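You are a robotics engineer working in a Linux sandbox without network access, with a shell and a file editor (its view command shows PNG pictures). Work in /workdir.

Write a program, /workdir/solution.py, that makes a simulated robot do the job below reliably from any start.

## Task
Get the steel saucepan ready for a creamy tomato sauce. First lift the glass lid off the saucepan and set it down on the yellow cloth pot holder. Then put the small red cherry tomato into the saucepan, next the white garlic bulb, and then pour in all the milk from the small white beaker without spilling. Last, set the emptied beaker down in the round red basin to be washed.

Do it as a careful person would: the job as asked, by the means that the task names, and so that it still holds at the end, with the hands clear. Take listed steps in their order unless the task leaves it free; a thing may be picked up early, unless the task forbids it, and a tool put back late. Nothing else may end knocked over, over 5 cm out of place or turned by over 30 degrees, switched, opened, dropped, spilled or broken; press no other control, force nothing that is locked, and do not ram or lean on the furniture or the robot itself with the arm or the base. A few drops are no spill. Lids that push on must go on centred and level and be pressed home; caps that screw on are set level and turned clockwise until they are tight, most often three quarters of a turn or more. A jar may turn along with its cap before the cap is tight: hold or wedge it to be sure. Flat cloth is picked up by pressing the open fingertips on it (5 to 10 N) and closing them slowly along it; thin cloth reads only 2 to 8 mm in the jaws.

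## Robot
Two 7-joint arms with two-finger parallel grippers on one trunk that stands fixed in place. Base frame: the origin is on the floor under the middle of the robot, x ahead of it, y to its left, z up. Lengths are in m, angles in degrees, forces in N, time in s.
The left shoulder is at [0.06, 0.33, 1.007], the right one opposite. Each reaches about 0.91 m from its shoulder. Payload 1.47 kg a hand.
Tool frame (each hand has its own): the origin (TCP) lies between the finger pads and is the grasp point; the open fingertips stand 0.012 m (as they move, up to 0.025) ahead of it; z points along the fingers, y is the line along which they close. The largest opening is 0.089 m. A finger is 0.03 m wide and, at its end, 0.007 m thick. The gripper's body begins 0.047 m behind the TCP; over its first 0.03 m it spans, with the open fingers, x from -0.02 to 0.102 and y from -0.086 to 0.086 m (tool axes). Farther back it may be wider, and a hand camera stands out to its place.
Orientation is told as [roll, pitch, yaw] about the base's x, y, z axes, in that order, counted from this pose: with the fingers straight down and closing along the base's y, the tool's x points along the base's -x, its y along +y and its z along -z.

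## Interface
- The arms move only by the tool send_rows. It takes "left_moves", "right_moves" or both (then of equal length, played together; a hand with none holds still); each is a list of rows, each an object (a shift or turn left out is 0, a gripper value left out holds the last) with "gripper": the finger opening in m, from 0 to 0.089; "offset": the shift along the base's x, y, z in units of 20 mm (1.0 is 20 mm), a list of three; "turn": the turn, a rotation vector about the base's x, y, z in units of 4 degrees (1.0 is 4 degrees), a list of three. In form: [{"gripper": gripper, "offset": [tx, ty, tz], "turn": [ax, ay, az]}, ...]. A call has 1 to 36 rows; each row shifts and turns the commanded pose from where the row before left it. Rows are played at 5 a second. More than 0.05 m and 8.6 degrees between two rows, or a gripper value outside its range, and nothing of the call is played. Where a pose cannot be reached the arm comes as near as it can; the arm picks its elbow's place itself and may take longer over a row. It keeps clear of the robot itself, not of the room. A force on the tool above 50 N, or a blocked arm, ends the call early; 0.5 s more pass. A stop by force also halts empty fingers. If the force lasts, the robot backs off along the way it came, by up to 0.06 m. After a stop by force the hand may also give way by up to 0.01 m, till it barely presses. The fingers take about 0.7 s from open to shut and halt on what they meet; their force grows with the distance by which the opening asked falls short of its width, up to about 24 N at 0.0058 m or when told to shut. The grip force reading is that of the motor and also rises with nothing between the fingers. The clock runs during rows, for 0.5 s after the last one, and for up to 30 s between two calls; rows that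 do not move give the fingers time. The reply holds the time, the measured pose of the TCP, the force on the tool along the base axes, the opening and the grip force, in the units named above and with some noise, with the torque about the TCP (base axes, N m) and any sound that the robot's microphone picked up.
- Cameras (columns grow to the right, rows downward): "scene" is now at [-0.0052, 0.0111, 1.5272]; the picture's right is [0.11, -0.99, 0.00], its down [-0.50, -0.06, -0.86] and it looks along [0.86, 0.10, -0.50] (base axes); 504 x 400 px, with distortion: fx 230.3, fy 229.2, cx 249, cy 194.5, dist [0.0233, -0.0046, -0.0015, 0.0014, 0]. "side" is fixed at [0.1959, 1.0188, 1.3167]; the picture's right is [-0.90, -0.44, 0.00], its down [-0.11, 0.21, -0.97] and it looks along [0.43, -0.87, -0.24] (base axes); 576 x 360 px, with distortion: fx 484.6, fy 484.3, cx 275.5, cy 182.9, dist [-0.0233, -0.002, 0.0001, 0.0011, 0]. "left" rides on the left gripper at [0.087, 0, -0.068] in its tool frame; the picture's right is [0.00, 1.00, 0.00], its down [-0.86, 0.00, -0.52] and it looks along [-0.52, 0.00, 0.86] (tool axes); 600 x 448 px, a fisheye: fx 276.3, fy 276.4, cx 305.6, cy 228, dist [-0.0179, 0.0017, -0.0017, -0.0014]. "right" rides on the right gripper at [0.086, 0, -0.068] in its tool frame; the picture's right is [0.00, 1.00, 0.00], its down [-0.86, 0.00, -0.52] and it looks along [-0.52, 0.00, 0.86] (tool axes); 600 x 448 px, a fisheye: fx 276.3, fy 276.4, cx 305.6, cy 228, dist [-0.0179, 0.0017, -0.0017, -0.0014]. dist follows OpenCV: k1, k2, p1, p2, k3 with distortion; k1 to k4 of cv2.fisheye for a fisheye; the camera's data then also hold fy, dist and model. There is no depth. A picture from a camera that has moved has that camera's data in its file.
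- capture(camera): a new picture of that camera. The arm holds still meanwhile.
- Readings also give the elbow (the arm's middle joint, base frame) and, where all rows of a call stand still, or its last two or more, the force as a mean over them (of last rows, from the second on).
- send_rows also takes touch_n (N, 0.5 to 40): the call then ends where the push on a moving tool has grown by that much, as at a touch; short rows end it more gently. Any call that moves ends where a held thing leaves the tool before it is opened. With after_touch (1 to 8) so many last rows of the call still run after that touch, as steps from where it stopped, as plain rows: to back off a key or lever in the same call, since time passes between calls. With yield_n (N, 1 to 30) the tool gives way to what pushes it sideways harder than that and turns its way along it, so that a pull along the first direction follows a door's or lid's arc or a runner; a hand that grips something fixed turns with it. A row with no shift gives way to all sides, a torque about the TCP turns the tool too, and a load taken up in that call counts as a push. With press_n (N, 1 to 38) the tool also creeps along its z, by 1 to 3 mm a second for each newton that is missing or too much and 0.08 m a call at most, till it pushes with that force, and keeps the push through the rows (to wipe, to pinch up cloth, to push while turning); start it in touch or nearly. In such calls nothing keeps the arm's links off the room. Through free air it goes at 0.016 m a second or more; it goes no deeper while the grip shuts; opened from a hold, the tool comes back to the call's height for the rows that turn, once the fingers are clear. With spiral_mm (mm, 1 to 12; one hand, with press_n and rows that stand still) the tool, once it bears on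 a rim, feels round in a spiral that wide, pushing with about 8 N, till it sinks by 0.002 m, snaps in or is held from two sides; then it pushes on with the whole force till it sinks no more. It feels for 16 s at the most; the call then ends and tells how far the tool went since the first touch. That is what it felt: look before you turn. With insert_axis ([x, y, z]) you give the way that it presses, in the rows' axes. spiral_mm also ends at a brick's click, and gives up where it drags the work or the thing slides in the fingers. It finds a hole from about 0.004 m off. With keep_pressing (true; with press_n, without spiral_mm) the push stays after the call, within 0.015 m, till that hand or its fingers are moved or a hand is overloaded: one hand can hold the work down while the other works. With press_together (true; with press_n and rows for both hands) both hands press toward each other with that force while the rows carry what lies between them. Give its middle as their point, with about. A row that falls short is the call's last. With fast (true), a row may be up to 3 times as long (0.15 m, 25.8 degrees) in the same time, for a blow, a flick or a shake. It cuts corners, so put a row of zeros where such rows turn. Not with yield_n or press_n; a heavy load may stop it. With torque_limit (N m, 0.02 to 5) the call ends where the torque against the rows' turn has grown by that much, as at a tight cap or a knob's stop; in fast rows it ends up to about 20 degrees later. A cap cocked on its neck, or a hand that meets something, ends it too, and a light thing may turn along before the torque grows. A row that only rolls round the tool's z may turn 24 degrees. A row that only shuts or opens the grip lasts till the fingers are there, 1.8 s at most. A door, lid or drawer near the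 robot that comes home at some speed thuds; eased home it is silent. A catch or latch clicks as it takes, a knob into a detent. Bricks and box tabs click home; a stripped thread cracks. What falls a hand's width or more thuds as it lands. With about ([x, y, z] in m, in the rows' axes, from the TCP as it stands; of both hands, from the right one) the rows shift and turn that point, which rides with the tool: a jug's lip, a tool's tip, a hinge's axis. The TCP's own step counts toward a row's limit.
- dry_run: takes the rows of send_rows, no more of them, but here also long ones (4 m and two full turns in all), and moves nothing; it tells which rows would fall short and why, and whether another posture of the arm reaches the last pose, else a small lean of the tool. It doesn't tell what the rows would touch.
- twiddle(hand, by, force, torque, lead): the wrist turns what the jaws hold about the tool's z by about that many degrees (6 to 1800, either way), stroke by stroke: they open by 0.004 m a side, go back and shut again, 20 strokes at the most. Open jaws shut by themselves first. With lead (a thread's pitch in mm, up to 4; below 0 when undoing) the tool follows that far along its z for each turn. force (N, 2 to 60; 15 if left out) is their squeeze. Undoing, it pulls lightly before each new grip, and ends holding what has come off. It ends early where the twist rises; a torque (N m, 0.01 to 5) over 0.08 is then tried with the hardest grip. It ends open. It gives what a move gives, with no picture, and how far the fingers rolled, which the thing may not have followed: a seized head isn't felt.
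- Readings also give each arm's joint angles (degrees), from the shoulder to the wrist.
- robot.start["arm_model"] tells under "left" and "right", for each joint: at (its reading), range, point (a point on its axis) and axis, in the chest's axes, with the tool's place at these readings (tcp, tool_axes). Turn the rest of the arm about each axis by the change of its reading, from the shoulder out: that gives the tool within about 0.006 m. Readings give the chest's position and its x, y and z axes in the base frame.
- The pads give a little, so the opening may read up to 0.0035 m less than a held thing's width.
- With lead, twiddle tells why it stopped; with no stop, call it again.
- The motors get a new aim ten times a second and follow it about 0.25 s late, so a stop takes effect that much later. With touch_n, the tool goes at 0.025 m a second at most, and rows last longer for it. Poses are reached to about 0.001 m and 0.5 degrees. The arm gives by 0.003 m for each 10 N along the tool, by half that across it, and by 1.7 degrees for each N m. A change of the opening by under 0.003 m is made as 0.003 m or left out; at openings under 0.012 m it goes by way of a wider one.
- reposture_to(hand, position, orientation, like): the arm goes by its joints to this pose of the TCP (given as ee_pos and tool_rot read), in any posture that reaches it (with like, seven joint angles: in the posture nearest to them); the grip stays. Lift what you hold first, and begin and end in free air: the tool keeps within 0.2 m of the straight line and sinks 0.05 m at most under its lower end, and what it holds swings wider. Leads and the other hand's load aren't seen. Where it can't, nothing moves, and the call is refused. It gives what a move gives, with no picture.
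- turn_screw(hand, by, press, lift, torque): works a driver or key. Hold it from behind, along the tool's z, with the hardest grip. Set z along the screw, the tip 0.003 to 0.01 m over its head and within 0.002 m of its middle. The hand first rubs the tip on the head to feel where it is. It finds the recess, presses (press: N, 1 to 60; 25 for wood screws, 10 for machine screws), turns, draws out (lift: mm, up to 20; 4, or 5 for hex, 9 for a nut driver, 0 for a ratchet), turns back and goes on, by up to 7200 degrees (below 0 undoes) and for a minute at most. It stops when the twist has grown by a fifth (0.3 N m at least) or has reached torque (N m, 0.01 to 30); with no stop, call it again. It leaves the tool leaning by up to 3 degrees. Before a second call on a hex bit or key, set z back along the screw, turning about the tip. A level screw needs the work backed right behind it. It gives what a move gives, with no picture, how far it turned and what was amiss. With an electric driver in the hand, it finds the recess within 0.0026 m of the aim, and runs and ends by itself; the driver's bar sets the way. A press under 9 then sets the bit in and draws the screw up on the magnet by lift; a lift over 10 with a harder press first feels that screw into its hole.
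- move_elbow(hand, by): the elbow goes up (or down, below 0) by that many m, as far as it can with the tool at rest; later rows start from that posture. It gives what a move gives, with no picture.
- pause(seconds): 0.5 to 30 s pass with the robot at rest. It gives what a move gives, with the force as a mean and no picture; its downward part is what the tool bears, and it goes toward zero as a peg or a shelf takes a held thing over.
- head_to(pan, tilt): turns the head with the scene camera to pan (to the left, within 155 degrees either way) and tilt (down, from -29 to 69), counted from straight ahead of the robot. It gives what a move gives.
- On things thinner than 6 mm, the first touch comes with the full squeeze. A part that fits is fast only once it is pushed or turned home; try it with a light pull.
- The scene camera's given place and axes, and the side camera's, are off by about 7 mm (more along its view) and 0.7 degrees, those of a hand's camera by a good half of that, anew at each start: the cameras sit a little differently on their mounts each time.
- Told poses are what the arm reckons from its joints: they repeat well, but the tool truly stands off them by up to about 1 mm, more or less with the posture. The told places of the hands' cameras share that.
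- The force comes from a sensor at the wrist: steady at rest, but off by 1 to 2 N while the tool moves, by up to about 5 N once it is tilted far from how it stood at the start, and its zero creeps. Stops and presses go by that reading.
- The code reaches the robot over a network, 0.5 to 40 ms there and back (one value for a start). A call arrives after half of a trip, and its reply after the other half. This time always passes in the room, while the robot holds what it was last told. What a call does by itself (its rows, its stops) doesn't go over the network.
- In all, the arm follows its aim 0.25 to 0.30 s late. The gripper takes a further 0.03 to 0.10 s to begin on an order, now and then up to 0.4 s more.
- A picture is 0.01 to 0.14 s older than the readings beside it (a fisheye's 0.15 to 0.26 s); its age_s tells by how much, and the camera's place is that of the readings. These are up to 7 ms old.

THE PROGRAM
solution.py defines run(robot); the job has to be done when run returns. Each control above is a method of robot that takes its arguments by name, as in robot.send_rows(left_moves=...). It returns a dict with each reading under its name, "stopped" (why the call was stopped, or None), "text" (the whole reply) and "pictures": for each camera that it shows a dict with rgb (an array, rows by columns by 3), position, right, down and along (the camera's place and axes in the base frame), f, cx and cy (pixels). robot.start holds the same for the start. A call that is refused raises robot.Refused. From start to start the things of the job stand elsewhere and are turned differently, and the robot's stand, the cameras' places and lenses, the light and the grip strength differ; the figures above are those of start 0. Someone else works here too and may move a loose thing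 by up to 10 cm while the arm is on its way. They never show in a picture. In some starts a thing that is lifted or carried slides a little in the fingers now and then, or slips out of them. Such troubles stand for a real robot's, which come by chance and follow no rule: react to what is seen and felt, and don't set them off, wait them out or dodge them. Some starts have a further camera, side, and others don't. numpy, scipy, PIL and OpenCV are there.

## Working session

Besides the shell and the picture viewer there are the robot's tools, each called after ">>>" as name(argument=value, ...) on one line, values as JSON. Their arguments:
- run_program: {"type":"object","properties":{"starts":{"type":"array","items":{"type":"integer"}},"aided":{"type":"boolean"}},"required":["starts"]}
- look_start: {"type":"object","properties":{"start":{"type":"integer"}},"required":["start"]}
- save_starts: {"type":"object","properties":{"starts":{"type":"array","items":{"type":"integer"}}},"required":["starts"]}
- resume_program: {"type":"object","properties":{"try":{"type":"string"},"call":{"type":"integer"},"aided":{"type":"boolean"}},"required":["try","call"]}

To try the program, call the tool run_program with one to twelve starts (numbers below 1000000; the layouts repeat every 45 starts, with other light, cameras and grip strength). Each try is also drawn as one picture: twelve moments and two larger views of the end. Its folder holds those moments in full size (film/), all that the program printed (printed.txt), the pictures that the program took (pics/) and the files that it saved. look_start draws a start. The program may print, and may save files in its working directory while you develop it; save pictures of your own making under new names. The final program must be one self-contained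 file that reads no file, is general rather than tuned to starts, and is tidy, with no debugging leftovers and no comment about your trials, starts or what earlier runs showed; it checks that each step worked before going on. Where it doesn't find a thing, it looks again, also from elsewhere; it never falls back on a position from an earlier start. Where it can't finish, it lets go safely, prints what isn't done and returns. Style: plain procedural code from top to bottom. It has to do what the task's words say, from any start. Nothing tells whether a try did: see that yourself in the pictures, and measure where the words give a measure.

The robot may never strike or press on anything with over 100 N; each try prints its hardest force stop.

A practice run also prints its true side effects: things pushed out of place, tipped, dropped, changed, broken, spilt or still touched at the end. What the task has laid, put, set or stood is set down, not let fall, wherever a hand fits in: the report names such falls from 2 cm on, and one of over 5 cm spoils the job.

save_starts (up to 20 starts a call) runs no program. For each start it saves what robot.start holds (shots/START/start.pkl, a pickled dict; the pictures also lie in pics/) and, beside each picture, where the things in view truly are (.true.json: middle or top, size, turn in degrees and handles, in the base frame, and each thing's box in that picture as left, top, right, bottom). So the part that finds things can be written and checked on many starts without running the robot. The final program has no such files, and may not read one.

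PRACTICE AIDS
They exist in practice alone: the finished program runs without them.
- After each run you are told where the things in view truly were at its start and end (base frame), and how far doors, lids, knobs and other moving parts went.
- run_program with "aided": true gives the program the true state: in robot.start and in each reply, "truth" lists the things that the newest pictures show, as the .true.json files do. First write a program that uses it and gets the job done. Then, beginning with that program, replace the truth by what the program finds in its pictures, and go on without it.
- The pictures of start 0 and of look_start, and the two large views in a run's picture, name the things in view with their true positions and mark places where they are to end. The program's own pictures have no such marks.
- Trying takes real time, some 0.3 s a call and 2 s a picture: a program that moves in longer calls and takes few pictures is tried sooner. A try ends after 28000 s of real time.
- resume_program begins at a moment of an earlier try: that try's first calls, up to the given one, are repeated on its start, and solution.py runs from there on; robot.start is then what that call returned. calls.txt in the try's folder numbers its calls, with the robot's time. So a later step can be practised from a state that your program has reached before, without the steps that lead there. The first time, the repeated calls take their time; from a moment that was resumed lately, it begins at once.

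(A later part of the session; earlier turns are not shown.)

```bash
cd /workdir; cat dev/p2_arm.py
```

```text
# ---------------------------------------------------------------- the arms' geometry

def turn_matrix(vector):
    return cv2.Rodrigues(vector)[0]


def turn_between(a, b):
    """The rotation vector (radians) that takes axes a to axes b."""
    return cv2.Rodrigues(b @ a.T)[0].ravel()


def heading(azimuth):
    return np.array([np.cos(np.radians(azimuth)), np.sin(np.radians(azimuth)), 0.0])


def bearing(vector):
    return np.degrees(np.arctan2(vector[1], vector[0]))


def apart(a, b):
    """Distance of two places as seen from above."""
    return float(np.hypot(a[0] - b[0], a[1] - b[1]))


def aim(azimuth, pitch, roll=0.0):
    """Tool axes with the fingers pitched down by `pitch`; without roll the camera is on top."""
    first, second, third = np.radians([azimuth, 90 + pitch, 180 + roll])
    return turn_matrix(first * UP) @ turn_matrix(np.array([0.0, second, 0.0])) @ turn_matrix(third * UP)


def read_arm(start, hand):
    told = start["arm_model"][hand]
    chest, axes = np.array(start["chest position"]), np.array(start["chest axes"])
    joint_axes = np.array(told["axis"]) @ axes
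    return dict(at=np.radians(told["at"]), range=np.radians(told["range"]),
                points=chest + np.array(told["point"]) @ axes,
                axes=joint_axes / np.linalg.norm(joint_axes, axis=1, keepdims=True),
                tcp=chest + np.array(told["tcp"]) @ axes,
                tool=Rotation.from_matrix((np.array(told["tool_axes"]) @ axes).T).as_matrix())


def forward(arm, joints):
    """The tool's pose, and a point on and the direction of each joint's axis."""
    turn, shift, points, axes = np.eye(3), np.zeros(3), [], []
    for point, axis, angle in zip(arm["points"], arm["axes"], joints - arm["at"]):
        points.append(turn @ point + shift)
        axes.append(turn @ axis)
        turn = turn @ turn_matrix(axis * angle)
        shift = points[-1] - turn @ point
    return (turn @ arm["tcp"] + shift, turn @ arm["tool"]), np.array(points), np.array(axes)


def inverse(arm, joints, pose):
    """Joint angles (radians) for a pose by the least motion from `joints`, or None."""
    for _ in range(25):
        (tcp, tool), points, axes = forward(arm, joints)
        error = np.concatenate([pose[0] - tcp, turn_between(tool, pose[1])])
        if np.abs(error).max() < 5e-4:
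            return joints
        jacobian = np.vstack([np.cross(axes, tcp - points).T, axes.T])
        step = jacobian.T @ np.linalg.solve(jacobian @ jacobian.T + 1e-4 * np.eye(6), error)
        joints = joints + step * min(1.0, 0.4 / np.abs(step).max())
    return None


def within_stretch(arm, pose):
    """Whether the wrist, which circles the tool's axis, can be near enough to the shoulder."""
    shoulder = (arm["points"][0] - pose[0]) @ pose[1]
    return np.hypot(np.hypot(shoulder[0], shoulder[1]) - 0.076, shoulder[2] + 0.247) < 0.645


def posture(arm, pose):
    """The elbow-up posture for a pose, or None."""
    wrist = pose[0] - 0.25 * pose[1][:, 2] - arm["points"][0]
    swing = np.radians(bearing(wrist + 0.1 * (pose[0] - arm["points"][0]))) * arm["axes"][0][2]
    return inverse(arm, np.array([swing, 0.0, 0.0, 1.9, 0.0, 0.7, 0.0]), pose)


def blend(a, b, share):
    """The pose that share of the way from pose a to pose b."""
    return a[0] + share * (b[0] - a[0]), turn_matrix(share * turn_between(a[1], b[1])) @ a[1]


def steps_between(a, b, metres, degrees):
    turn = np.degrees(np.linalg.norm(turn_between(a[1], b[1])))
    return int(np.ceil(max(np.linalg.norm(b[0] - a[0]) / metres, turn / degrees, 1)))


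def shifted(pose, shift):
    return pose[0] + shift, pose[1]


def fingertips(opening):
    """How far ahead of the TCP the fingertips stand."""
    return np.interp(opening, [0.0, 0.03, 0.056, 0.075, OPEN], [0.025, 0.024, 0.021, 0.0165, 0.012])


def chain(corners, spacing):
    corners = np.array(corners, float)
    return np.vstack([np.linspace(a, b, int(np.linalg.norm(b - a) / spacing) + 2)
                      for a, b in zip(corners, corners[1:])])


def tool_balls(opening):
    """The gripper as balls (x, y, z, radius) in the tool frame."""
    tip, pad = fingertips(opening), opening / 2
    knuckle = [np.interp(opening, [0.03, 0.056, OPEN], v) for v in ([0.065, 0.075, 0.086], [-0.048, -0.055, -0.07])]
    finger = chain([(0.012, pad + 0.004, tip - 0.003, 0.003), (0.012, pad + 0.010, tip - 0.015, 0.003),
                    (0.012, pad + 0.014, tip - 0.045, 0.003), (0.005, knuckle[0] - 0.003, knuckle[1], 0.003),
                    (0.005, 0.05, knuckle[1] - 0.04, 0.003)], 0.009)
    palm = chain([(0.017, 0.0, -0.055, 0.008), (0.017, 0.043, -0.055, 0.008), (0.022, 0.03, -0.15, 0.014)], 0.014)
    quarter = np.vstack([finger, palm])
    middle = chain([(0.095, 0, -0.08, 0.019), (0.02, 0, -0.13, 0.016), (0, 0, -0.17, 0.042), (0, 0, -0.26, 0.045)], 0.02)
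    housing = chain([(-0.05, -0.008, -0.086, 0.009), (-0.05, -0.008, -0.114, 0.009),
                     (-0.05, 0.008, -0.114, 0.009), (-0.05, 0.008, -0.086, 0.009)], 0.01)
    return np.vstack([quarter * (x, y, 1, 1) for x in (1, -1) for y in (1, -1)] + [middle, housing])


def thing_balls(name, grip_point, grip_axes):
    """A held thing as balls in the tool frame; `grip_axes` are the tool's when it stood upright."""
    line, thickness = BODY[name]
    rings = [heading(angle) * radius + UP * (height - GRIP[name]["height"])
             for radius, height in chain(line, 0.015) for angle in np.linspace(0, 360, int(radius * 350) + 2)[1:]]
    return np.c_[np.array(rings) @ grip_axes + grip_point, np.full(len(rings), thickness)]


def placed(balls, pose):
    return np.column_stack([balls[:, :3] @ pose[1].T + pose[0], balls[:, 3]])


def link_balls(points, axes):
    """The forearm and wrist as balls in the base frame."""
    forearm = points[3] + np.outer([0, 0.2, 0.4, 0.6, 0.8], points[5] - points[3])
    centres = np.vstack([forearm, points[5] + np.outer([-0.03, 0.03], axes[5]), points[6]])
    return np.column_stack([centres, np.full(len(centres), 0.048)])


def inset(cell, points):
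    """How far in from the counter's front edge these points lie."""
    return np.asarray(points)[..., :3] @ cell["inward"] - cell["edge"]


def gap_to_things(cell, balls, skip=()):
    """The least distance between these balls and the things on the counter, up to 0.08."""
    least = 0.08
    for name, place in cell["places"].items():
        if name in skip or name not in BODY:
            continue
        line, thickness = np.array(BODY[name][0]), BODY[name][1]
        flat = np.hypot(balls[:, 0] - place[0], balls[:, 1] - place[1]) + 1j * (balls[:, 2] - place[2])
        near = np.maximum(flat.real - line[:, 0].max(), flat.imag - line[:, 1].max()) < least + thickness + balls[:, 3]
        if near.any():
            corners = line[:, :1] + 1j * line[:, 1:]
            offsets, sides = flat[near] - corners[:-1], np.diff(corners, axis=0)
            gaps = np.abs(offsets - np.clip((offsets / sides).real, 0, 1) * sides) - balls[near, 3]
            least = min(least, gaps.min() - thickness)
    return least


def gap_to_room(cell, balls):
    """The least distance between these balls and the counter or the shelf."""
    depth, height = inset(cell, balls), balls[:, 2]
    to_counter = np.hypot(np.maximum(-depth, 0), np.maximum(height - COUNTER, 0))
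    to_shelf = np.hypot(np.maximum(SHELF_SETBACK - depth, 0), np.maximum(SHELF_UNDERSIDE - height, 0))
    return (np.minimum(to_counter, to_shelf) - balls[:, 3]).min()


def crowding(gap):
    """The cost of a gap between the hand, or its load, and a thing."""
    return np.inf if gap < 0.002 else max(0, 0.022 - gap) / 0.005


def strain(cell, hand, joints, balls, skip=()):
    """The cost of a posture: zero with room to spare, infinite at a limit or a collision."""
    arm = cell["arms"][hand]
    if joints is None:
        return np.inf
    pose, points, axes = forward(arm, joints)
    links = link_balls(points, axes)
    to_limit = np.degrees(np.minimum(joints - arm["range"][:, 0], arm["range"][:, 1] - joints).min())
    bend = np.degrees(joints[3])
    link_gap = min(gap_to_room(cell, links), gap_to_things(cell, links, skip))
    if to_limit < 5 or bend < 40 or link_gap < 0.008:
        return np.inf
    # Near a singular posture the arm trembles enough to slop the milk.
    steadiness = np.linalg.svd(np.hstack([np.cross(axes, pose[0] - points) / 0.3, axes]), compute_uv=False)[-1]
    return (max(0, 20 - to_limit) / 10 + max(0, 65 - bend) / 20 + max(0, 0.03 - link_gap) / 0.01
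            + (max(0, 0.22 - steadiness) / 0.055) ** 2 + crowding(gap_to_things(cell, placed(balls, pose), skip)))


def rehearse(cell, hand, joints, route, balls, skip=(), limit=np.inf):
    """The worst strain along a route, from `joints` if given; infinite once it reaches `limit`."""
    arm = cell["arms"][hand]
    if crowding(gap_to_things(cell, placed(balls, route[-1]), skip)) >= limit:
        return np.inf
    if not all(within_stretch(arm, pose) for pose in route):
        return np.inf
    joints = posture(arm, route[0]) if joints is None else joints
    worst = strain(cell, hand, joints, balls, skip)
    if worst >= limit:
        return np.inf
    for a, b in zip([forward(arm, joints)[0]] + route, route):
        count = steps_between(a, b, 0.02, 10)
        for step in range(1, count + 1):
            joints = inverse(arm, joints, blend(a, b, step / count))
            worst = max(worst, strain(cell, hand, joints, balls, skip))
            if worst >= limit:
                return np.inf
    return worst


# ---------------------------------------------------------------- moving the arms

def tool_pose(cell, hand):
    turn = Rotation.from_euler("xyz", cell["now"][hand + "_tool_rot"], degrees=True)
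    return np.array(cell["now"][hand + "_ee_pos"]), turn.as_matrix() @ FINGERS_DOWN


def joint_angles(cell, hand):
    return np.radians(cell["now"][hand + "_joint angles"])


def width(cell, hand):
    return cell["now"][hand + "_width"]


def rows_through(poses):
    return [{"offset": ((b[0] - a[0]) / 0.02).tolist(), "turn": (np.degrees(turn_between(a[1], b[1])) / 4).tolist()}
            for a, b in zip(poses, poses[1:])]


def play(cell, hand, rows, **options):
    """Send rows; tell whether all of them were played."""
    for first in range(0, len(rows), 36):
        cell["now"] = cell["robot"].send_rows(**{hand + "_moves": rows[first:first + 36]}, **options)
        if cell["now"]["stopped"]:
            return False
    return True


def move(cell, hand, goal, pace=1.0, **options):
    """Go straight to a pose, easing in and out; tell whether the tool got there."""
    start = tool_pose(cell, hand)
    count = steps_between(start, goal, 0.022 * pace, 4.5 * pace) + 1
    count = max(min(count, 36), steps_between(start, goal, 0.03, 5.3))
    shares = (1 - np.cos(np.linspace(0, np.pi, count + 1))) / 2
    played = play(cell, hand, rows_through([blend(start, goal, share) for share in shares]), **options)
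    return played and steps_between(tool_pose(cell, hand), goal, 0.008, 4) == 1


def creep(cell, hand, shift, force):
    """Move slowly until the tool bears on something; tell whether it did."""
    count = int(np.ceil(np.linalg.norm(shift) / 0.0015))
    return not play(cell, hand, [{"offset": (shift / count / 0.02).tolist()}] * count, touch_n=force)


def set_opening(cell, hand, opening):
    """Bring the fingers to an opening in small steps."""
    count = int(abs(opening - width(cell, hand)) / 0.012) + 1
    values = np.linspace(width(cell, hand), opening, count + 1)[1:]
    play(cell, hand, [{"gripper": float(np.clip(value, 0, OPEN))} for value in values] + [{}] * 2)


def weigh(cell, hand):
    """The load on the hand in N, with the sensor's offset still in it."""
    cell["now"] = cell["robot"].pause(seconds=1.0)
    return -cell["now"][hand + "_force"][2]


def swing_is_free(cell, hand, start, end):
    balls = tool_balls(OPEN)
    for share in np.linspace(0, 1, 25)[2:]:
        pose, points, axes = forward(cell["arms"][hand], start + share * (end - start))
        everything = np.vstack([placed(balls, pose), link_balls(points, axes)])
        if min(gap_to_room(cell, everything), gap_to_things(cell, everything)) < 0.008:
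            return False
    return True


def swing_by_joints(cell, hand, end, pose=None):
    """Go to a posture in short legs, so that the arm keeps to the way that was checked."""
    start = joint_angles(cell, hand)
    legs = int(np.abs(end - start)[:6].max() / np.radians(50)) + 1
    for leg in range(1, legs + 1):
        joints = start + (end - start) * leg / legs
        tcp, tool = pose if pose and leg == legs else forward(cell["arms"][hand], joints)[0]
        angles = Rotation.from_matrix(tool @ FINGERS_DOWN).as_euler("xyz", degrees=True)
        cell["now"] = cell["robot"].reposture_to(hand=hand, position=tcp.tolist(), orientation=angles.tolist(),
                                                 like=np.degrees(joints).tolist())
        if cell["now"]["stopped"]:
            raise Stuck(f"the {hand} arm was stopped: {cell['now']['stopped']}")


def swing(cell, hand, pose):
    """Take the empty hand to a pose in the elbow-up posture, lifting it on the way if need be."""
    arm = cell["arms"][hand]
    start, end = joint_angles(cell, hand), posture(arm, pose)
    for lift in (0.0, 0.1, 0.2, 0.35, 0.5):
        raised = np.array([0, lift, 0, 0, 0, 0, 0])
        way = [start, start - raised, end - raised, end] if lift else [start, end]
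        if all(swing_is_free(cell, hand, a, b) for a, b in zip(way, way[1:])):
            for joints in way[1:-1]:
                swing_by_joints(cell, hand, joints)
            swing_by_joints(cell, hand, end, pose)
            return
    raise Stuck(f"the {hand} arm has no free way")


def park(cell, hand):
    """Fold the arm out to its own side, clear of the counter and of the head's view."""
    if hand in cell["parked"]:
        return
    azimuth = bearing(cell["inward"]) + (65 if hand == "left" else -65)
    shoulder = cell["arms"][hand]["points"][0]
    swing(cell, hand, (shoulder + 0.34 * heading(azimuth) + 0.17 * UP, aim(azimuth, 70)))
    cell["parked"].add(hand)


def bring(cell, hand, pose):
    """Park the other arm and bring this one out."""
    park(cell, OTHER[hand])
    cell["parked"].discard(hand)
    swing(cell, hand, pose)
```

```bash
cd /workdir; cat dev/p4_plan.py; cat dev/p5_job.py
```

```text
# ---------------------------------------------------------------- choosing hands, grips and routes

def cheapest(options, judge):
    """Of (cost, option) pairs, the cheapest once judge(option, limit) is added; (inf, None) if none will do."""
    best = np.inf, None
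    for cost, option in sorted(options, key=lambda pair: pair[0]):
        if cost >= best[0] - 0.2:
            break
        cost += judge(option, best[0] - cost)
        if cost < best[0]:
            best = cost, option
    return best


def outward(cell, hand, place):
    return bearing(place - cell["arms"][hand]["points"][0])


def grip_point(name, pitch):
    """Where in the tool frame a thing is held, with the fingers as deep as its shape allows."""
    grip, angle = GRIP[name], np.radians(pitch)
    past = (grip["drop"] - grip["edge"] * np.cos(angle)) / np.sin(angle)
    return np.array([grip["edge"] - 0.015, 0.0, fingertips(grip["width"]) - past])


def holding_pose(name, place, point, axes):
    return place + UP * GRIP[name]["height"] - axes @ point, axes


def foot_of(load, pose):
    return pose[0] + pose[1] @ load["point"] - UP * GRIP[load["name"]]["height"]


def tool_turns(cell, hand, place, pitch, side):
    """(cost, tool axes) for holding a thing at a place: with the wrist bent to one side, or from above if that is 0."""
    azimuth = outward(cell, hand, place)
    if side:
        return [(abs(turn - 30) / 40, aim(azimuth + side * turn, pitch)) for turn in range(-10, 101, 10)]
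    return [(abs(roll) / 90, aim(azimuth, pitch, roll)) for roll in range(-120, 121, 15)
            if abs(np.sin(np.radians(roll))) * (90 - pitch) < 11]


def hover_over(cell, hand, pose):
    """The pose from which a hand looks at a grip and comes down to it."""
    pull = pose[1][:, 2] * (1, 1, 0) * 0.05 + heading(outward(cell, hand, pose[0])) * 0.035
    return pose[0] * (1, 1, 0) - pull + UP * max(pose[0][2] + 0.07, COUNTER + 0.16), pose[1]


def way_in(cell, hand, pose):
    return [hover_over(cell, hand, pose), shifted(pose, -0.05 * pose[1][:, 2]), pose]


def plan_pick(cell, name, place, hand, pitch, side):
    """(cost, route) for the open hand, from hovering down to the grip."""
    point, balls = grip_point(name, pitch), tool_balls(GRIP[name]["opening"])
    options = [(cost, way_in(cell, hand, holding_pose(name, place, point, axes)))
               for cost, axes in tool_turns(cell, hand, place, pitch, side)]
    return cheapest(options, lambda route, limit: rehearse(
        cell, hand, None, route + [shifted(route[-1], FIRST_LIFT * UP), route[0]], balls, [name], limit))


def load_of(name, hand, pitch, side):
    """What is to be known of a thing held in this grip."""
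    point, axes = grip_point(name, pitch), aim(0, pitch)
    balls = np.vstack([tool_balls(GRIP[name]["width"] + 0.008), thing_balls(name, point, axes)])
    return dict(name=name, hand=hand, pitch=pitch, side=side, point=point, upright=axes[2], balls=balls)


def travel_height(name):
    return COUNTER + 0.12 + GRIP[name]["slack"]


def plan_lift(cell, load, joints):
    """(cost, route) that raises a load to where it passes over the other things."""
    name, hand = load["name"], load["hand"]
    pose = forward(cell["arms"][hand], joints)[0]
    rise = max(0, travel_height(name) - foot_of(load, pose)[2]) * UP
    back = -heading(outward(cell, hand, pose[0]))
    options = [(pull / 0.05, [shifted(pose, rise + pull * back)]) for pull in (0.0, 0.025, 0.05, 0.075)]
    return cheapest(options, lambda route, limit: rehearse(cell, hand, joints, route, load["balls"], [name], limit))


def spots_in(cell, hand, name, goal, place):
    """(cost, place) for the spots on or in a goal where a thing may be set down; the tomato leaves room for the garlic."""
    radii = {"cloth": (0.012,), "basin": (0.015, 0.03), "pan": (0.01, 0.02, 0.035, 0.045), "counter": ()}[goal]
    liked = 0.045 if (name, goal) == ("tomato", "pan") else 0.0
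    azimuth = outward(cell, hand, place)
    shifts = [0 * UP] + [radius * heading(azimuth + turn) for radius in radii for turn in range(0, 360, 45)]
    return [(abs(np.linalg.norm(shift) - liked) / 0.012, (place + shift) * (1, 1, 0) + UP * (COUNTER + FLOOR[goal]))
            for shift in shifts]


def plan_place(cell, load, goal, place, joints=None):
    """(cost, route) to where the goal is in view past the load, on over it and nearly down; from `joints` if given."""
    name, hand, options = load["name"], load["hand"], []
    pitches = [load["pitch"]] if load["side"] else [90, 83, 76, 69, 62]
    skip = [name, "tomato"] if goal == "pan" else [name]
    for (cost, spot), pitch in itertools.product(spots_in(cell, hand, name, goal, place), pitches):
        for turn_cost, axes in tool_turns(cell, hand, spot, pitch, load["side"]):
            near = holding_pose(name, spot + UP * LAST_BIT, load["point"], axes)
            above = holding_pose(name, spot + UP * (travel_height(name) - spot[2]), load["point"], axes)
            if within_stretch(cell["arms"][hand], above):
                tight = crowding(gap_to_things(cell, placed(load["balls"], shifted(near, -0.004 * UP)), skip))
                extra = turn_cost + abs(pitch - load["pitch"]) / 40 + 1.5 * tight
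                if (name, goal) == ("garlic", "pan"):
                    extra += 15 * max(0, 1 - np.hypot(*((cell["places"]["tomato"] - spot) @ axes)[:2] / (0.05, 0.065)))
                route = [shifted(above, -0.08 * axes[:, 2] * (1, 1, 0)), above, near]
                options.append((cost + extra, (tight, route)))

    def judge(option, limit):
        tight, route = option
        return max(0, rehearse(cell, hand, joints, route, load["balls"], skip, limit + tight) - tight)

    cost, option = cheapest(options, judge)
    return cost, option and option[1]


def pouring_pose(cell, load, balls, axes, offset):
    """The lowest pose with these axes in which the beaker's lip is over the pan, `offset` from its middle."""
    mouth = axes @ load["upright"]
    downhill = mouth * mouth[2] - UP
    rim_middle = axes @ load["point"] + mouth * (BEAKER_RIM[1] - GRIP["beaker"]["height"])
    lip = rim_middle + BEAKER_RIM[0] * downhill / np.linalg.norm(downhill)
    flow = mouth * (1, 1, 0) / np.hypot(mouth[0], mouth[1])
    pose = cell["places"]["pan"] - 0.008 * flow + offset + UP * (PAN_RIM + 0.012) - lip, axes
    while (gap := gap_to_things(cell, placed(balls, pose), ["beaker"])) < 0.02:
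        pose = shifted(pose, (0.022 - gap) * UP)
    return pose


def plan_pour(cell, load, joints=None):
    """(cost, route) from upright beside the pan, with the pan in view, through the roll that turns the mouth down."""
    pan, hand = cell["places"]["pan"], load["hand"]
    pitches = load["pitch"], min(load["pitch"], 64 - load["pitch"])
    sines, cosines = np.sin(np.radians(pitches)), np.cos(np.radians(pitches))
    full_roll = np.degrees(np.arccos((np.cos(np.radians(POUR_TILT)) - sines.prod()) / cosines.prod()))
    slid = load["point"] - GRIP["beaker"]["slack"] * load["upright"]
    balls = np.vstack([load["balls"], thing_balls("beaker", slid, aim(0, load["pitch"]))])
    options = [(abs(turn - 30) / 40 + short / 0.015, (outward(cell, hand, pan) + load["side"] * turn, sense, short))
               for turn in range(0, 91, 15) for sense in (1, -1) for short in (0.0, 0.015, 0.03)]

    def route_for(way, sense, short):
        poses = [pouring_pose(cell, load, balls, aim(way, pitch, sense * roll), -short * heading(way))
                 for pitch, roll in zip(np.linspace(*pitches, POUR_POSES), np.linspace(10, full_roll, POUR_POSES))]
        beside = pan * (1, 1, 0) - 0.06 * heading(way) + 0.085 * heading(way + 90 * sense) + travel_height("beaker") * UP
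        return [holding_pose("beaker", beside, load["point"], aim(way, load["pitch"]))] + poses

    cost, option = cheapest(options, lambda option, limit: rehearse(
        cell, hand, joints, route_for(*option), load["balls"], ["beaker"], limit))
    return cost, option and route_for(*option)


def free_spots(cell, name):
    """(cost, place) for bare spots of the counter among the other things."""
    along, spots = np.cross(UP, cell["inward"]), []
    sides = [place @ along for place in cell["places"].values()]
    body = thing_balls(name, UP * GRIP[name]["height"], np.eye(3))
    for depth, side in itertools.product(np.arange(0.045, 0.3, 0.02), np.arange(min(sides), max(sides), 0.02)):
        spot = (cell["edge"] + depth) * cell["inward"] + side * along + UP * COUNTER
        room = gap_to_things(cell, placed(body, (spot, np.eye(3))), [name])
        covered = any(apart(spot, cell["places"][other]) < 0.135 for other in ("cloth", "basin", "pan"))
        if room > 0.02 and not covered and inset(cell, body[:, :3] + spot).min() > 0.012:
            spots.append((max(0, 0.07 - room) / 0.012 + max(0, 0.1 - depth) / 0.025, spot))
    return spots


def stretch(cell, hand, place):
    """The cost of a place far from a hand's shoulder."""
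    return max(0, apart(place, cell["arms"][hand]["points"][0]) - 0.64) / 0.03


def plan_transfer(cell, name, goal):
    """(grip, None) for taking a thing to its goal, or (grip, spot) for leaving it where it can be taken on from.

    A grip is (hand, pitch, side)."""
    grips = [(0.4 * rank, (hand, pitch, side)) for hand in OTHER for rank, pitch in enumerate(GRIP[name]["pitches"])
             for side in ((1, -1) if name in FROM_THE_SIDE else (0,))]
    here = cell["places"][name]

    @functools.cache
    def finishing(grip):
        load = load_of(name, *grip)
        cost = plan_place(cell, load, goal, cell["places"][goal])[0]
        return min(cost, 15) + plan_pour(cell, load)[0] if name == "beaker" and not cell["poured"] else cost

    def best_grip(start, then):
        def judge(grip, limit):
            cost = plan_pick(cell, name, start, *grip)[0]
            return cost + then(grip) if cost < limit else np.inf
        return cheapest(grips, judge)

    def first_leg(spot):
        return best_grip(here, lambda grip: plan_place(cell, load_of(name, *grip), "counter", spot)[0])

    def both_legs(spot, limit):
        cost = best_grip(spot, finishing)[0]
        return cost + first_leg(spot)[0] if cost < limit else np.inf

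    cost, grip = best_grip(here, finishing)
    if cost > 11:
        spots = [(price + sum(stretch(cell, hand, spot) for hand in OTHER), spot) for price, spot in free_spots(cell, name)]
        relay_cost, spot = cheapest(sorted(spots, key=lambda pair: pair[0])[:12], both_legs)
        if relay_cost + 4 < cost:
            return first_leg(spot)[1], spot
    if grip is None:
        raise Stuck(f"no hand can take the {name} to the {goal}")
    return grip, None


# ---------------------------------------------------------------- handling things

def holds(cell, hand, name):
    return abs(width(cell, hand) - GRIP[name]["width"]) < 0.008 and cell["now"][hand + "_grip_force"] > 1.2


def close_on(cell, hand, name):
    """Shut the fingers on a thing; on the soft tomato only until they bear lightly."""
    if name != "tomato":
        set_opening(cell, hand, GRIP[name]["width"] + 0.007)
        play(cell, hand, [{"gripper": 0.0}] + [{}] * 3)
        return
    for opening in np.arange(0.029, 0.024, -0.001):
        set_opening(cell, hand, opening + 0.005)
        set_opening(cell, hand, opening)
        if cell["now"][hand + "_grip_force"] > 3.0:
            return


def back_off(cell, hand, distance=0.05):
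    """Draw the open hand back along its fingers, then up to where it overlooks the things."""
    pose = tool_pose(cell, hand)
    if pose[0][2] < COUNTER + 0.155:
        if distance:
            pose = shifted(pose, -distance * pose[1][:, 2])
            move(cell, hand, pose, pace=0.6)
        move(cell, hand, shifted(pose, UP * max(0.03, COUNTER + 0.16 - pose[0][2])))


def carry(cell, hand, route, pace=0.6, **options):
    """Follow a route with the load; raise Slipped if the hand loses it. Tell whether it got through."""
    for pose in route:
        arrived = move(cell, hand, pose, pace, **options)
        check_hold(cell, hand)
        if not arrived:
            return False
    return True


def check_hold(cell, hand):
    load = cell["load"]
    if not holds(cell, hand, load["name"]):
        cell["load"] = None
        cell["places"][load["name"]] = foot_of(load, tool_pose(cell, hand)) * (1, 1, 0) + UP * COUNTER
        set_opening(cell, hand, GRIP[load["name"]]["opening"] if width(cell, hand) > 0.1 else GRIP[load["name"]]["width"])
        back_off(cell, hand, 0.0)
        raise Setback(f"the {load['name']} slipped out")


def pick_up(cell, name, hand, pitch):
    """Grip a thing, watching it on the way in, and lift it clear of the others."""
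    place = cell["places"][name]
    route = plan_pick(cell, hand, name, place, pitch)[1]
    bring(cell, hand, route[0])
    set_opening(cell, hand, GRIP[name]["opening"])
    for pose, options in (route[1], {"touch_n": 8}), (route[2], {"touch_n": 5}), (None, None):
        seen = look(cell, hand)
        shift = cell["places"][name] - place
        if name not in seen or np.linalg.norm(shift) > 0.02:
            back_off(cell, hand)
            raise Setback(f"the {name} is not where it was")
        if pose and not move(cell, hand, shifted(pose, shift), 0.6, **options):
            back_off(cell, hand)
            raise Setback(f"the hand met something on its way to the {name}")
    tare = weigh(cell, hand)
    close_on(cell, hand, name)
    if not holds(cell, hand, name):
        set_opening(cell, hand, GRIP[name]["opening"])
        back_off(cell, hand)
        raise Setback(f"the fingers missed the {name}")
    load = cell["load"] = dict(load_of(name, pitch, route[-1][1]), hand=hand)
    carry(cell, hand, [shifted(tool_pose(cell, hand), FIRST_LIFT * UP)], pace=0.4)
    load["weight"] = weigh(cell, hand) - tare
    route = plan_lift(cell, hand, load, joint_angles(cell, hand))[1]
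    if route is None or not carry(cell, hand, route):
        raise Setback(f"the {name} cannot be lifted there")


def come_to(cell, hand, goal, plan, last):
    """Carry the load along plan(), all but its `last` poses, until the goal is seen where it was planned for.

    Return those last poses."""
    for _ in range(4):
        place = cell["places"][goal]
        route = plan(place)[1]
        if route is None or not carry(cell, hand, route[:-last]):
            break
        if goal in look(cell, hand):
            shift = cell["places"][goal] - place
            if np.linalg.norm(shift) < 0.012:
                return [shifted(pose, shift) for pose in route[-last:]]
        elif goal not in look(cell, "scene"):
            break
    raise Setback(f"the {cell['load']['name']} cannot be brought to the {goal}")


def set_down(cell, hand, route, goal):
    """Lower the load along a route until it stands, let go and draw back."""
    load = cell["load"]
    if not carry(cell, hand, route[:-1]):
        raise Setback(f"the hand did not get through with the {load['name']}")
    if carry(cell, hand, route[-1:], pace=0.5, touch_n=5):
        creep(cell, hand, -UP * (LAST_BIT + 0.006), 3)
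        check_hold(cell, hand)
    pose = tool_pose(cell, hand)
    if pose[0][2] > route[-1][0][2] + 0.006:
        carry(cell, hand, route[-2:-1])
        raise Setback(f"the {load['name']} met something on its way down")
    cell["places"][load["name"]] = foot_of(load, pose) * (1, 1, 0) + UP * (COUNTER + FLOOR[goal])
    set_opening(cell, hand, min(OPEN, width(cell, hand) + (0.009 if goal == "pan" else 0.025)))
    cell["load"] = None
    back_off(cell, hand, 0.0 if goal == "pan" else 0.05)


def put_aside(cell, spot=None):
    """Set the load down on the counter, at `spot` or else on a bare spot nearby."""
    load = cell["load"]
    hand, joints = load["hand"], joint_angles(cell, load["hand"])
    here = tool_pose(cell, hand)[0]
    spots = sorted(free_spots(cell, load["name"]), key=lambda pair: pair[0] + apart(pair[1], here) / 0.1)
    for place in ([] if spot is None else [spot]) + [place for _, place in spots[:20]]:
        route = plan_place(cell, hand, load, "counter", place, joints)[1]
        if route:
            return set_down(cell, hand, route, "counter")
    raise Stuck(f"there is no room to set the {load['name']} down")


def pour(cell, hand):
    """Empty the held beaker into the pan, and check by its weight that the milk has left it."""
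    load = cell["load"]
    route = come_to(cell, hand, "pan", lambda _: plan_pour(cell, hand, load, joint_angles(cell, hand)), POUR_POSES)
    upright = tool_pose(cell, hand)
    before = weigh(cell, hand)
    poses = [blend(a, b, share) for a, b in zip(route, route[1:]) for share in np.arange(5) / 5] + route[-1:]
    for _ in range(2):
        tipped = carry(cell, hand, route[:1]) and play(cell, hand, rows_through(poses) + [{}] * 15)
        check_hold(cell, hand)
        at = int(np.argmin([steps_between(pose, tool_pose(cell, hand), 0.002, 0.5) for pose in poses]))
        play(cell, hand, rows_through([tool_pose(cell, hand)] + poses[at::-2]))
        carry(cell, hand, [upright])
        left = load["weight"] - before + weigh(cell, hand)
        print("weights", load["weight"], left)
        if tipped and left < 0.8:
            cell["poured"] = True
            return
    raise Stuck("the milk does not all leave the beaker")


# ---------------------------------------------------------------- the job

def lies_in(cell, name, goal):
    room = {"cloth": 0.025, "pan": 0.075, "basin": 0.06}[goal]
    return apart(cell["places"][name], cell["places"][goal]) < room


def transfer(cell, name, goal):
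    """Take a thing to its goal, the beaker by way of the pan, until a picture shows it there."""
    hand = None
    for _ in range(10):
        try:
            hand, pitch, spot = plan_transfer(cell, name, goal)
            pick_up(cell, name, hand, pitch)
            if spot is not None:
                put_aside(cell, spot)
            else:
                if name == "beaker" and not cell["poured"]:
                    pour(cell, hand)
                set_down(cell, hand, come_to(cell, hand, goal, lambda place: plan_place(
                    cell, hand, cell["load"], goal, place, joint_angles(cell, hand)), 2), goal)
        except Setback as setback:
            print(f"Trying again: {setback}.")
            if cell["load"]:
                put_aside(cell)
        find(cell, [name, goal], hand)
        if lies_in(cell, name, goal):
            return
    raise Stuck(f"the {name} does not get to the {goal}")


def run(robot):
    cell = dict(robot=robot, now=robot.start, arms={hand: read_arm(robot.start, hand) for hand in OTHER},
                places={}, parked=set(), load=None, poured=False)
    steps = [("lid", "cloth"), ("tomato", "pan"), ("garlic", "pan"), ("beaker", "basin")]
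    try:
        find_counter(cell)
        for hand in OTHER:
            park(cell, hand)
        find(cell, ["pan", "lid", "cloth", "basin", "beaker", "garlic", "tomato"])
        while steps:
            transfer(cell, *steps[0])
            steps.pop(0)
    except (Stuck, robot.Refused) as trouble:
        print(f"Giving up: {trouble}. Not done: {steps}")
        if cell["load"]:
            put_aside(cell)
    for hand in OTHER:
        park(cell, hand)
    look(cell, "scene")
```

```bash
cd /workdir; cat dev/aid_see.py dev/log_tail.py dev/cam.py dev/planbench.py dev/tl.py
```

```text
NAMES={'saucepan lid':'lid','yellow pot holder':'cloth','cherry tomato':'tomato','garlic bulb':'garlic','milk jug':'beaker','enamel basin':'basin','saucepan':'pan'}
def take_truth(cell,truth):
    seen=set()
    for t in truth:
        n=NAMES.get(t['name'])
        if not n: continue
        p=np.array(t['centre'][:2]+[t['foot_top_z'][0] if 'foot_top_z' in t else 0.9])
        if n=='pan': p=p-0.083*heading(t['yaw'])
        if cell['load'] and cell['load']['name']==n: continue
        cell['places'][n]=p; seen.add(n)
    return seen
def find_counter(cell):
    T={t['name']:t for t in cell['robot'].start['truth']}
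    take_truth(cell,T.values())
    cell['inward']=heading(T['saucepan']['yaw']-90); cell['edge']=cell['places']['pan']@cell['inward']-0.165
def look(cell,camera):
    try: r=cell['robot'].capture(camera=camera)
    except Exception as e: return set()
    return take_truth(cell,r['truth'])
def find(cell,names,hand=None):
    if hand and set(names)<=look(cell,hand): return
    for h in OTHER: park(cell,h)
    if not set(names)<=look(cell,'scene'): print('not seen',names)


def _log(*a):
    with open('log.txt','a') as f: print(*a,file=f)
class _Spy:
    def __init__(s,r): s.r=r; s.start=r.start; s.Refused=r.Refused; s.n=0; s.T={}
    def __getattr__(s,name):
        f=getattr(s.r,name)
        def g(**k):
            s.n+=1
            r=f(**k)
            h=k.get('hand') or ('left' if 'left_moves' in k else 'right' if 'right_moves' in k else getattr(s,'h','left')); s.h=h
            if name=='capture':
                _log(s.n,'capture',k['camera'])
                if 'truth' in r:
                    import json; s.T[s.n]=dict(camera=k['camera'],truth=r['truth'],pos=r['pictures'][k['camera']]['position'].tolist(),now={a:b for a,b in s.last.items() if a.split('_')[0] in('left','right') and '_' in a}); json.dump(s.T,open('truths.json','w'))
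            elif name=='dry_run': _log(s.n,'dry',r['text'][:200])
            else:
                s.last=r
                extra=[l for l in r['text'].split('\n') if not any(l.startswith(a) for a in ('clock','left','right','chest','head'))]
                rows=k.get(h+'_moves',[])
                _log(s.n,name[:6],h[0],len(rows),{a:b for a,b in k.items() if a in('touch_n',)},'t',r['clock'],r[h+'_ee_pos'],r[h+'_tool_rot'],'w',r[h+'_width'],r[h+'_grip_force'],'F',r[h+'_force'],r[h+'_moment'],'q',[round(a) for a in r[h+'_joint angles']],r['stopped'] or '',extra or '')
            return r
        return g
_run=run
def run(robot):
    s=_Spy(robot); s.last=robot.start
    _run(s)
import numpy as np, json, cv2
def load(f):
    f=f.replace('.png','')
    c=json.load(open(f+'.json'))
    c={k:(np.array(v) if isinstance(v,list) else v) for k,v in c.items()}
    c['rgb']=cv2.imread(f+'.png')[...,::-1].copy()
    return c
def project(c,P):
    d=np.asarray(P,float)-c['position']
    x,y,z=d@c['right'],d@c['down'],d@c['along']
    k=c['dist']
    if c['model']=='fisheye':
        r=np.hypot(x,y)+1e-12; t=np.arctan2(r,z); t2=t*t
        s=t*(1+t2*(k[0]+t2*(k[1]+t2*(k[2]+t2*k[3]))))/r
        u,v=x*s,y*s
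    else:
        x,y=x/z,y/z; r2=x*x+y*y; s=1+r2*(k[0]+r2*(k[1]+r2*k[4]))
        u=x*s+2*k[2]*x*y+k[3]*(r2+2*x*x); v=y*s+k[2]*(r2+2*y*y)+2*k[3]*x*y
    return np.stack([c['f']*u+c['cx'],c['fy']*v+c['cy']],-1)
def plane(c,o,a,b,ra,rb,res=0.0005,grid=0.01):
    A=np.arange(ra[0],ra[1],res);B=np.arange(rb[0],rb[1],res)
    P=np.array(o)+A[None,:,None]*np.array(a)+B[:,None,None]*np.array(b)
    uv=project(c,P).astype(np.float32)
    im=cv2.remap(c['rgb'][...,::-1],uv[...,0],uv[...,1],cv2.INTER_CUBIC).copy()
    if grid:
        for g in np.arange(np.ceil(ra[0]/grid)*grid,ra[1],grid):
            for h in np.arange(np.ceil(rb[0]/grid)*grid,rb[1],grid):
                i,j=int(round((g-ra[0])/res)),int(round((h-rb[0])/res))
                cv2.circle(im,(i,j),1 if (abs(g)>1e-6 and abs(h)>1e-6) else 2,(0,255,0) if (round(g/grid)%5==0 and round(h/grid)%5==0) else (0,0,255),-1)
    return im
import sys,json,glob,pickle,time,numpy as np
src=''.join(open('dev/'+f).read() for f in ['p1_head.py','p2_arm.py','p4_plan.py']); exec(src)
N={'saucepan lid':'lid','yellow pot holder':'cloth','cherry tomato':'tomato','garlic bulb':'garlic','milk jug':'beaker','enamel basin':'basin'}
def mkcell(s):
    T={}
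    for f in glob.glob(f'shots/{s}/pics/*.true.json'):
        for t in json.load(open(f))['things']: T[t['name']]=t
    st=pickle.load(open(f'shots/{s}/start.pkl','rb'))
    P={N[n]:np.array(t['centre'][:2]+[0.9]) for n,t in T.items() if n in N}
    P['pan']=P['lid'].copy(); P['lid'][2]=0.986
    inw=heading(T['saucepan']['yaw']-90)
    return dict(arms={h:read_arm(st,h) for h in OTHER},places=P,inward=inw,edge=P['pan']@inw-0.165,now=st,poured=False)
def disturb(c,n,rng):
    P=c['places']; R={'lid':.09,'pan':.09,'basin':.13,'cloth':.1,'beaker':.04,'garlic':.03,'tomato':.015}
    for _ in range(100):
        d=heading(rng.uniform(0,360))*rng.uniform(.05,.1); q=P[n]+d
        if inset(c,q)>min(R[n],.08)+.005 and all(apart(q,P[o])>R[n]+R[o]+.005 for o in P if o!=n and apart(P[o],P[n])>.02):
            for o in [o for o in P if apart(P[o],P[n])<.02]: P[o]=P[o]+d
            return '%s%s'%(n,np.round(d[:2],2))
if __name__=='__main__':
  for s in (map(int,sys.argv[1:]) if sys.argv[1:] else range(45)):
    c=mkcell(s%45);P=c['places'];t=time.time();o=[]
    if s>=45:
        rng=np.random.default_rng(s); o.append(str(disturb(c,rng.choice(['tomato','garlic','beaker','beaker','basin','cloth','pan']),rng)))
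    for n,g in [('lid','cloth'),('tomato','pan'),('garlic','pan'),('beaker','basin')]:
      for k in range(4):
        try: grip,spot=plan_transfer(c,n,g)
        except Stuck as e: o.append('STUCK '+n); break
        h,p,side=grip
        c1,rt=plan_pick(c,n,P[n],*grip); l=load_of(n,*grip); arm=c['arms'][h]
        q=posture(arm,rt[0]); sg=[]
        def follow(q,rt):
            for a,b in zip([forward(arm,q)[0]]+rt,rt):
                m=steps_between(a,b,.02,10)
                for i in range(1,m+1):
                    q=inverse(arm,q,blend(a,b,i/m)); (tcp,_),pts,ax=forward(arm,q); sg.append(np.linalg.svd(np.vstack([np.cross(ax,tcp-pts).T/0.3,ax.T]))[1][-1])
            return q
        q=follow(q,rt+[shifted(rt[-1],.025*UP)]); txt='%s %s%d%s %.0f'%(n[:3],h[0],p,' +-'[side].strip(),c1)
        c1,rt=plan_lift(c,l,q)
        if not rt: o.append(txt+' NOLIFT'); break
        q=follow(q,rt); txt+='/%.0f'%c1
        if n=='beaker' and not c['poured'] and spot is None:
            c3,rt=plan_pour(c,l,q); txt+=' pour %.0f'%c3
            if rt: q=follow(q,rt+rt[::-1]); c['poured']=True; txt+=' s%.0f'%(100*min(sg))
        c2,rt=plan_place(c,l,g if spot is None else 'counter',P[g] if spot is None else spot,q); txt+=' %s %.0f'%('>' if spot is None else 'RELAY',c2)
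        if rt is None: o.append(txt+' NOROUTE'); break
        follow(q,rt); txt+=' s%.0f'%(100*min(sg))
        if n=='beaker': txt+=' g%.0f'%(1e3*gap_to_things(c,placed(l['balls'],shifted(rt[-1],-UP*LAST_BIT)),[n]))
        P[n]=foot_of(l,rt[-1])-UP*LAST_BIT; o.append(txt)
        if spot is None: break
    print(s,' | '.join(o),'%.0fs'%(time.time()-t),flush=True)
import json,sys
T=json.load(open(sys.argv[1]+'/truths.json')); last={}
for k,v in T.items():
    o=[]
    for t in v['truth']:
        if t['name'].split()[0] in('cooker','microwave','bread','right'): continue
        s=(t['centre'],t.get('tilt'),{a:b for a,b in t.items() if a not in('name','centre','size','yaw','tilt','foot_top_z','handles','corners','own_corners','top_z','lies_open','box')} or '')
        if last.get(t['name'])!=s and t['name'] in last: o.append('%s %s %s %s'%(t['name'].split()[-1],*s))
        last[t['name']]=s
    if o: print(k,v['camera'],'; '.join(o))
```

```bash
cd /workdir; sleep 120; tail -n 6 /tmp/b0.txt /tmp/b1.txt | cut -c1-220; ps aux | grep planbench | head -3
```

```text
==> /tmp/b0.txt <==
32 lid r45- 0/1 > 0 s23 | tom l76 5/6 > 4 s11 | gar l83 0/1 > 6 s16 | bea r39- 0/0 pour 0 s25 > 1 s25 g16 15s
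34 lid r45- 0/1 > 0 s22 | tom r90 0/0 RELAY 0 s33 | tom l76 1/2 > 4 s18 | gar l83 0/0 > 6 s16 | bea r39- 0/0 pour 0 s26 > 1 s26 g16 38s
36 lid r31+ 1/2 > 1 s18 | tom l83 0/0 > 4 s21 | gar l76 0/1 > 6 s20 | bea l39+ 0/0 pour 0 s24 > 2 s23 g16 33s
38 lid r38+ 1/2 > 0 s21 | tom l76 3/4 > 4 s14 | gar r83 0/0 RELAY 0 s33 | gar l83 0/1 > 6 s19 | bea r39+ 0/0 pour 1 s23 > 2 s23 g17 33s
40 lid r45- 0/1 > 0 s22 | tom l76 0/1 > 4 s20 | gar l76 0/0 > 6 s16 | bea r39- 0/0 pour 0 s26 > 2 s21 g18 16s
42 lid r38- 1/2 > 0 s21 | tom r90 0/0 RELAY 0 s24 | tom l83 0/0 > 4 s25 | gar l83 0/0 > 6 s19 | bea r39- 0/1 pour 1 s22 > 2 s21 g16 40s

==> /tmp/b1.txt <==
29 lid r38- 1/2 > 0 s21 | tom r90 0/0 RELAY 0 s28 | tom l83 0/0 > 4 s23 | gar r83 0/0 RELAY 0 s35 | gar l83 0/1 > 6 s19 | bea r39+ 0/0 pour 1 s23 > 1 s23 g16 55s
31 lid r31- 1/2 > 1 s19 | tom r90 0/0 RELAY 0 s22 | tom l83 0/0 > 4 s21 | gar l83 0/0 > 6 s21 | bea l39+ 0/0 pour 0 s23 > 2 s19 g9 50s
33 lid r45+ 0/1 > 0 s23 | tom r90 1/0 RELAY 0 s30 | tom l83 0/1 > 4 s19 | gar l69 2/3 > 6 s15 | bea r39+ 0/0 pour 0 s26 > 2 s23 g16 34s
35 lid r38+ 1/2 > 0 s21 | tom r90 0/0 RELAY 0 s31 | tom l76 3/3 > 4 s15 | gar l83 0/0 > 6 s19 | bea l39+ 0/0 pour 0 s24 > 2 s22 g18 48s
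37 lid r38- 1/2 > 0 s21 | tom l83 2/1 > 4 s19 | gar r83 0/0 RELAY 0 s21 | gar l83 0/0 > 6 s19 | bea r39- 0/0 pour 1 s23 > 1 s23 g18 39s
39 lid r45+ 0/1 > 0 s22 | tom r90 0/0 RELAY 3 s22 | tom l83 2/2 > 4 s19 | gar l83 0/1 > 6 s16 | bea r39+ 0/0 pour 0 s26 > 1 s26 g16 44s
agent     2675  0.0  0.0   7696  3232 ?        S    01:44   0:00 timeout 2500 python3 dev/planbench.py 0 2 4 6 8 10 12 14 16 18 20 22 24 26 28 30 32 34 36 38 40 42 44
agent     2678  0.0  0.0   7696  3192 ?        S    01:44   0:00 timeout 2500 python3 dev/planbench.py 1 3 5 7 9 11 13 15 17 19 21 23 25 27 29 31 33 35 37 39 41 43
```

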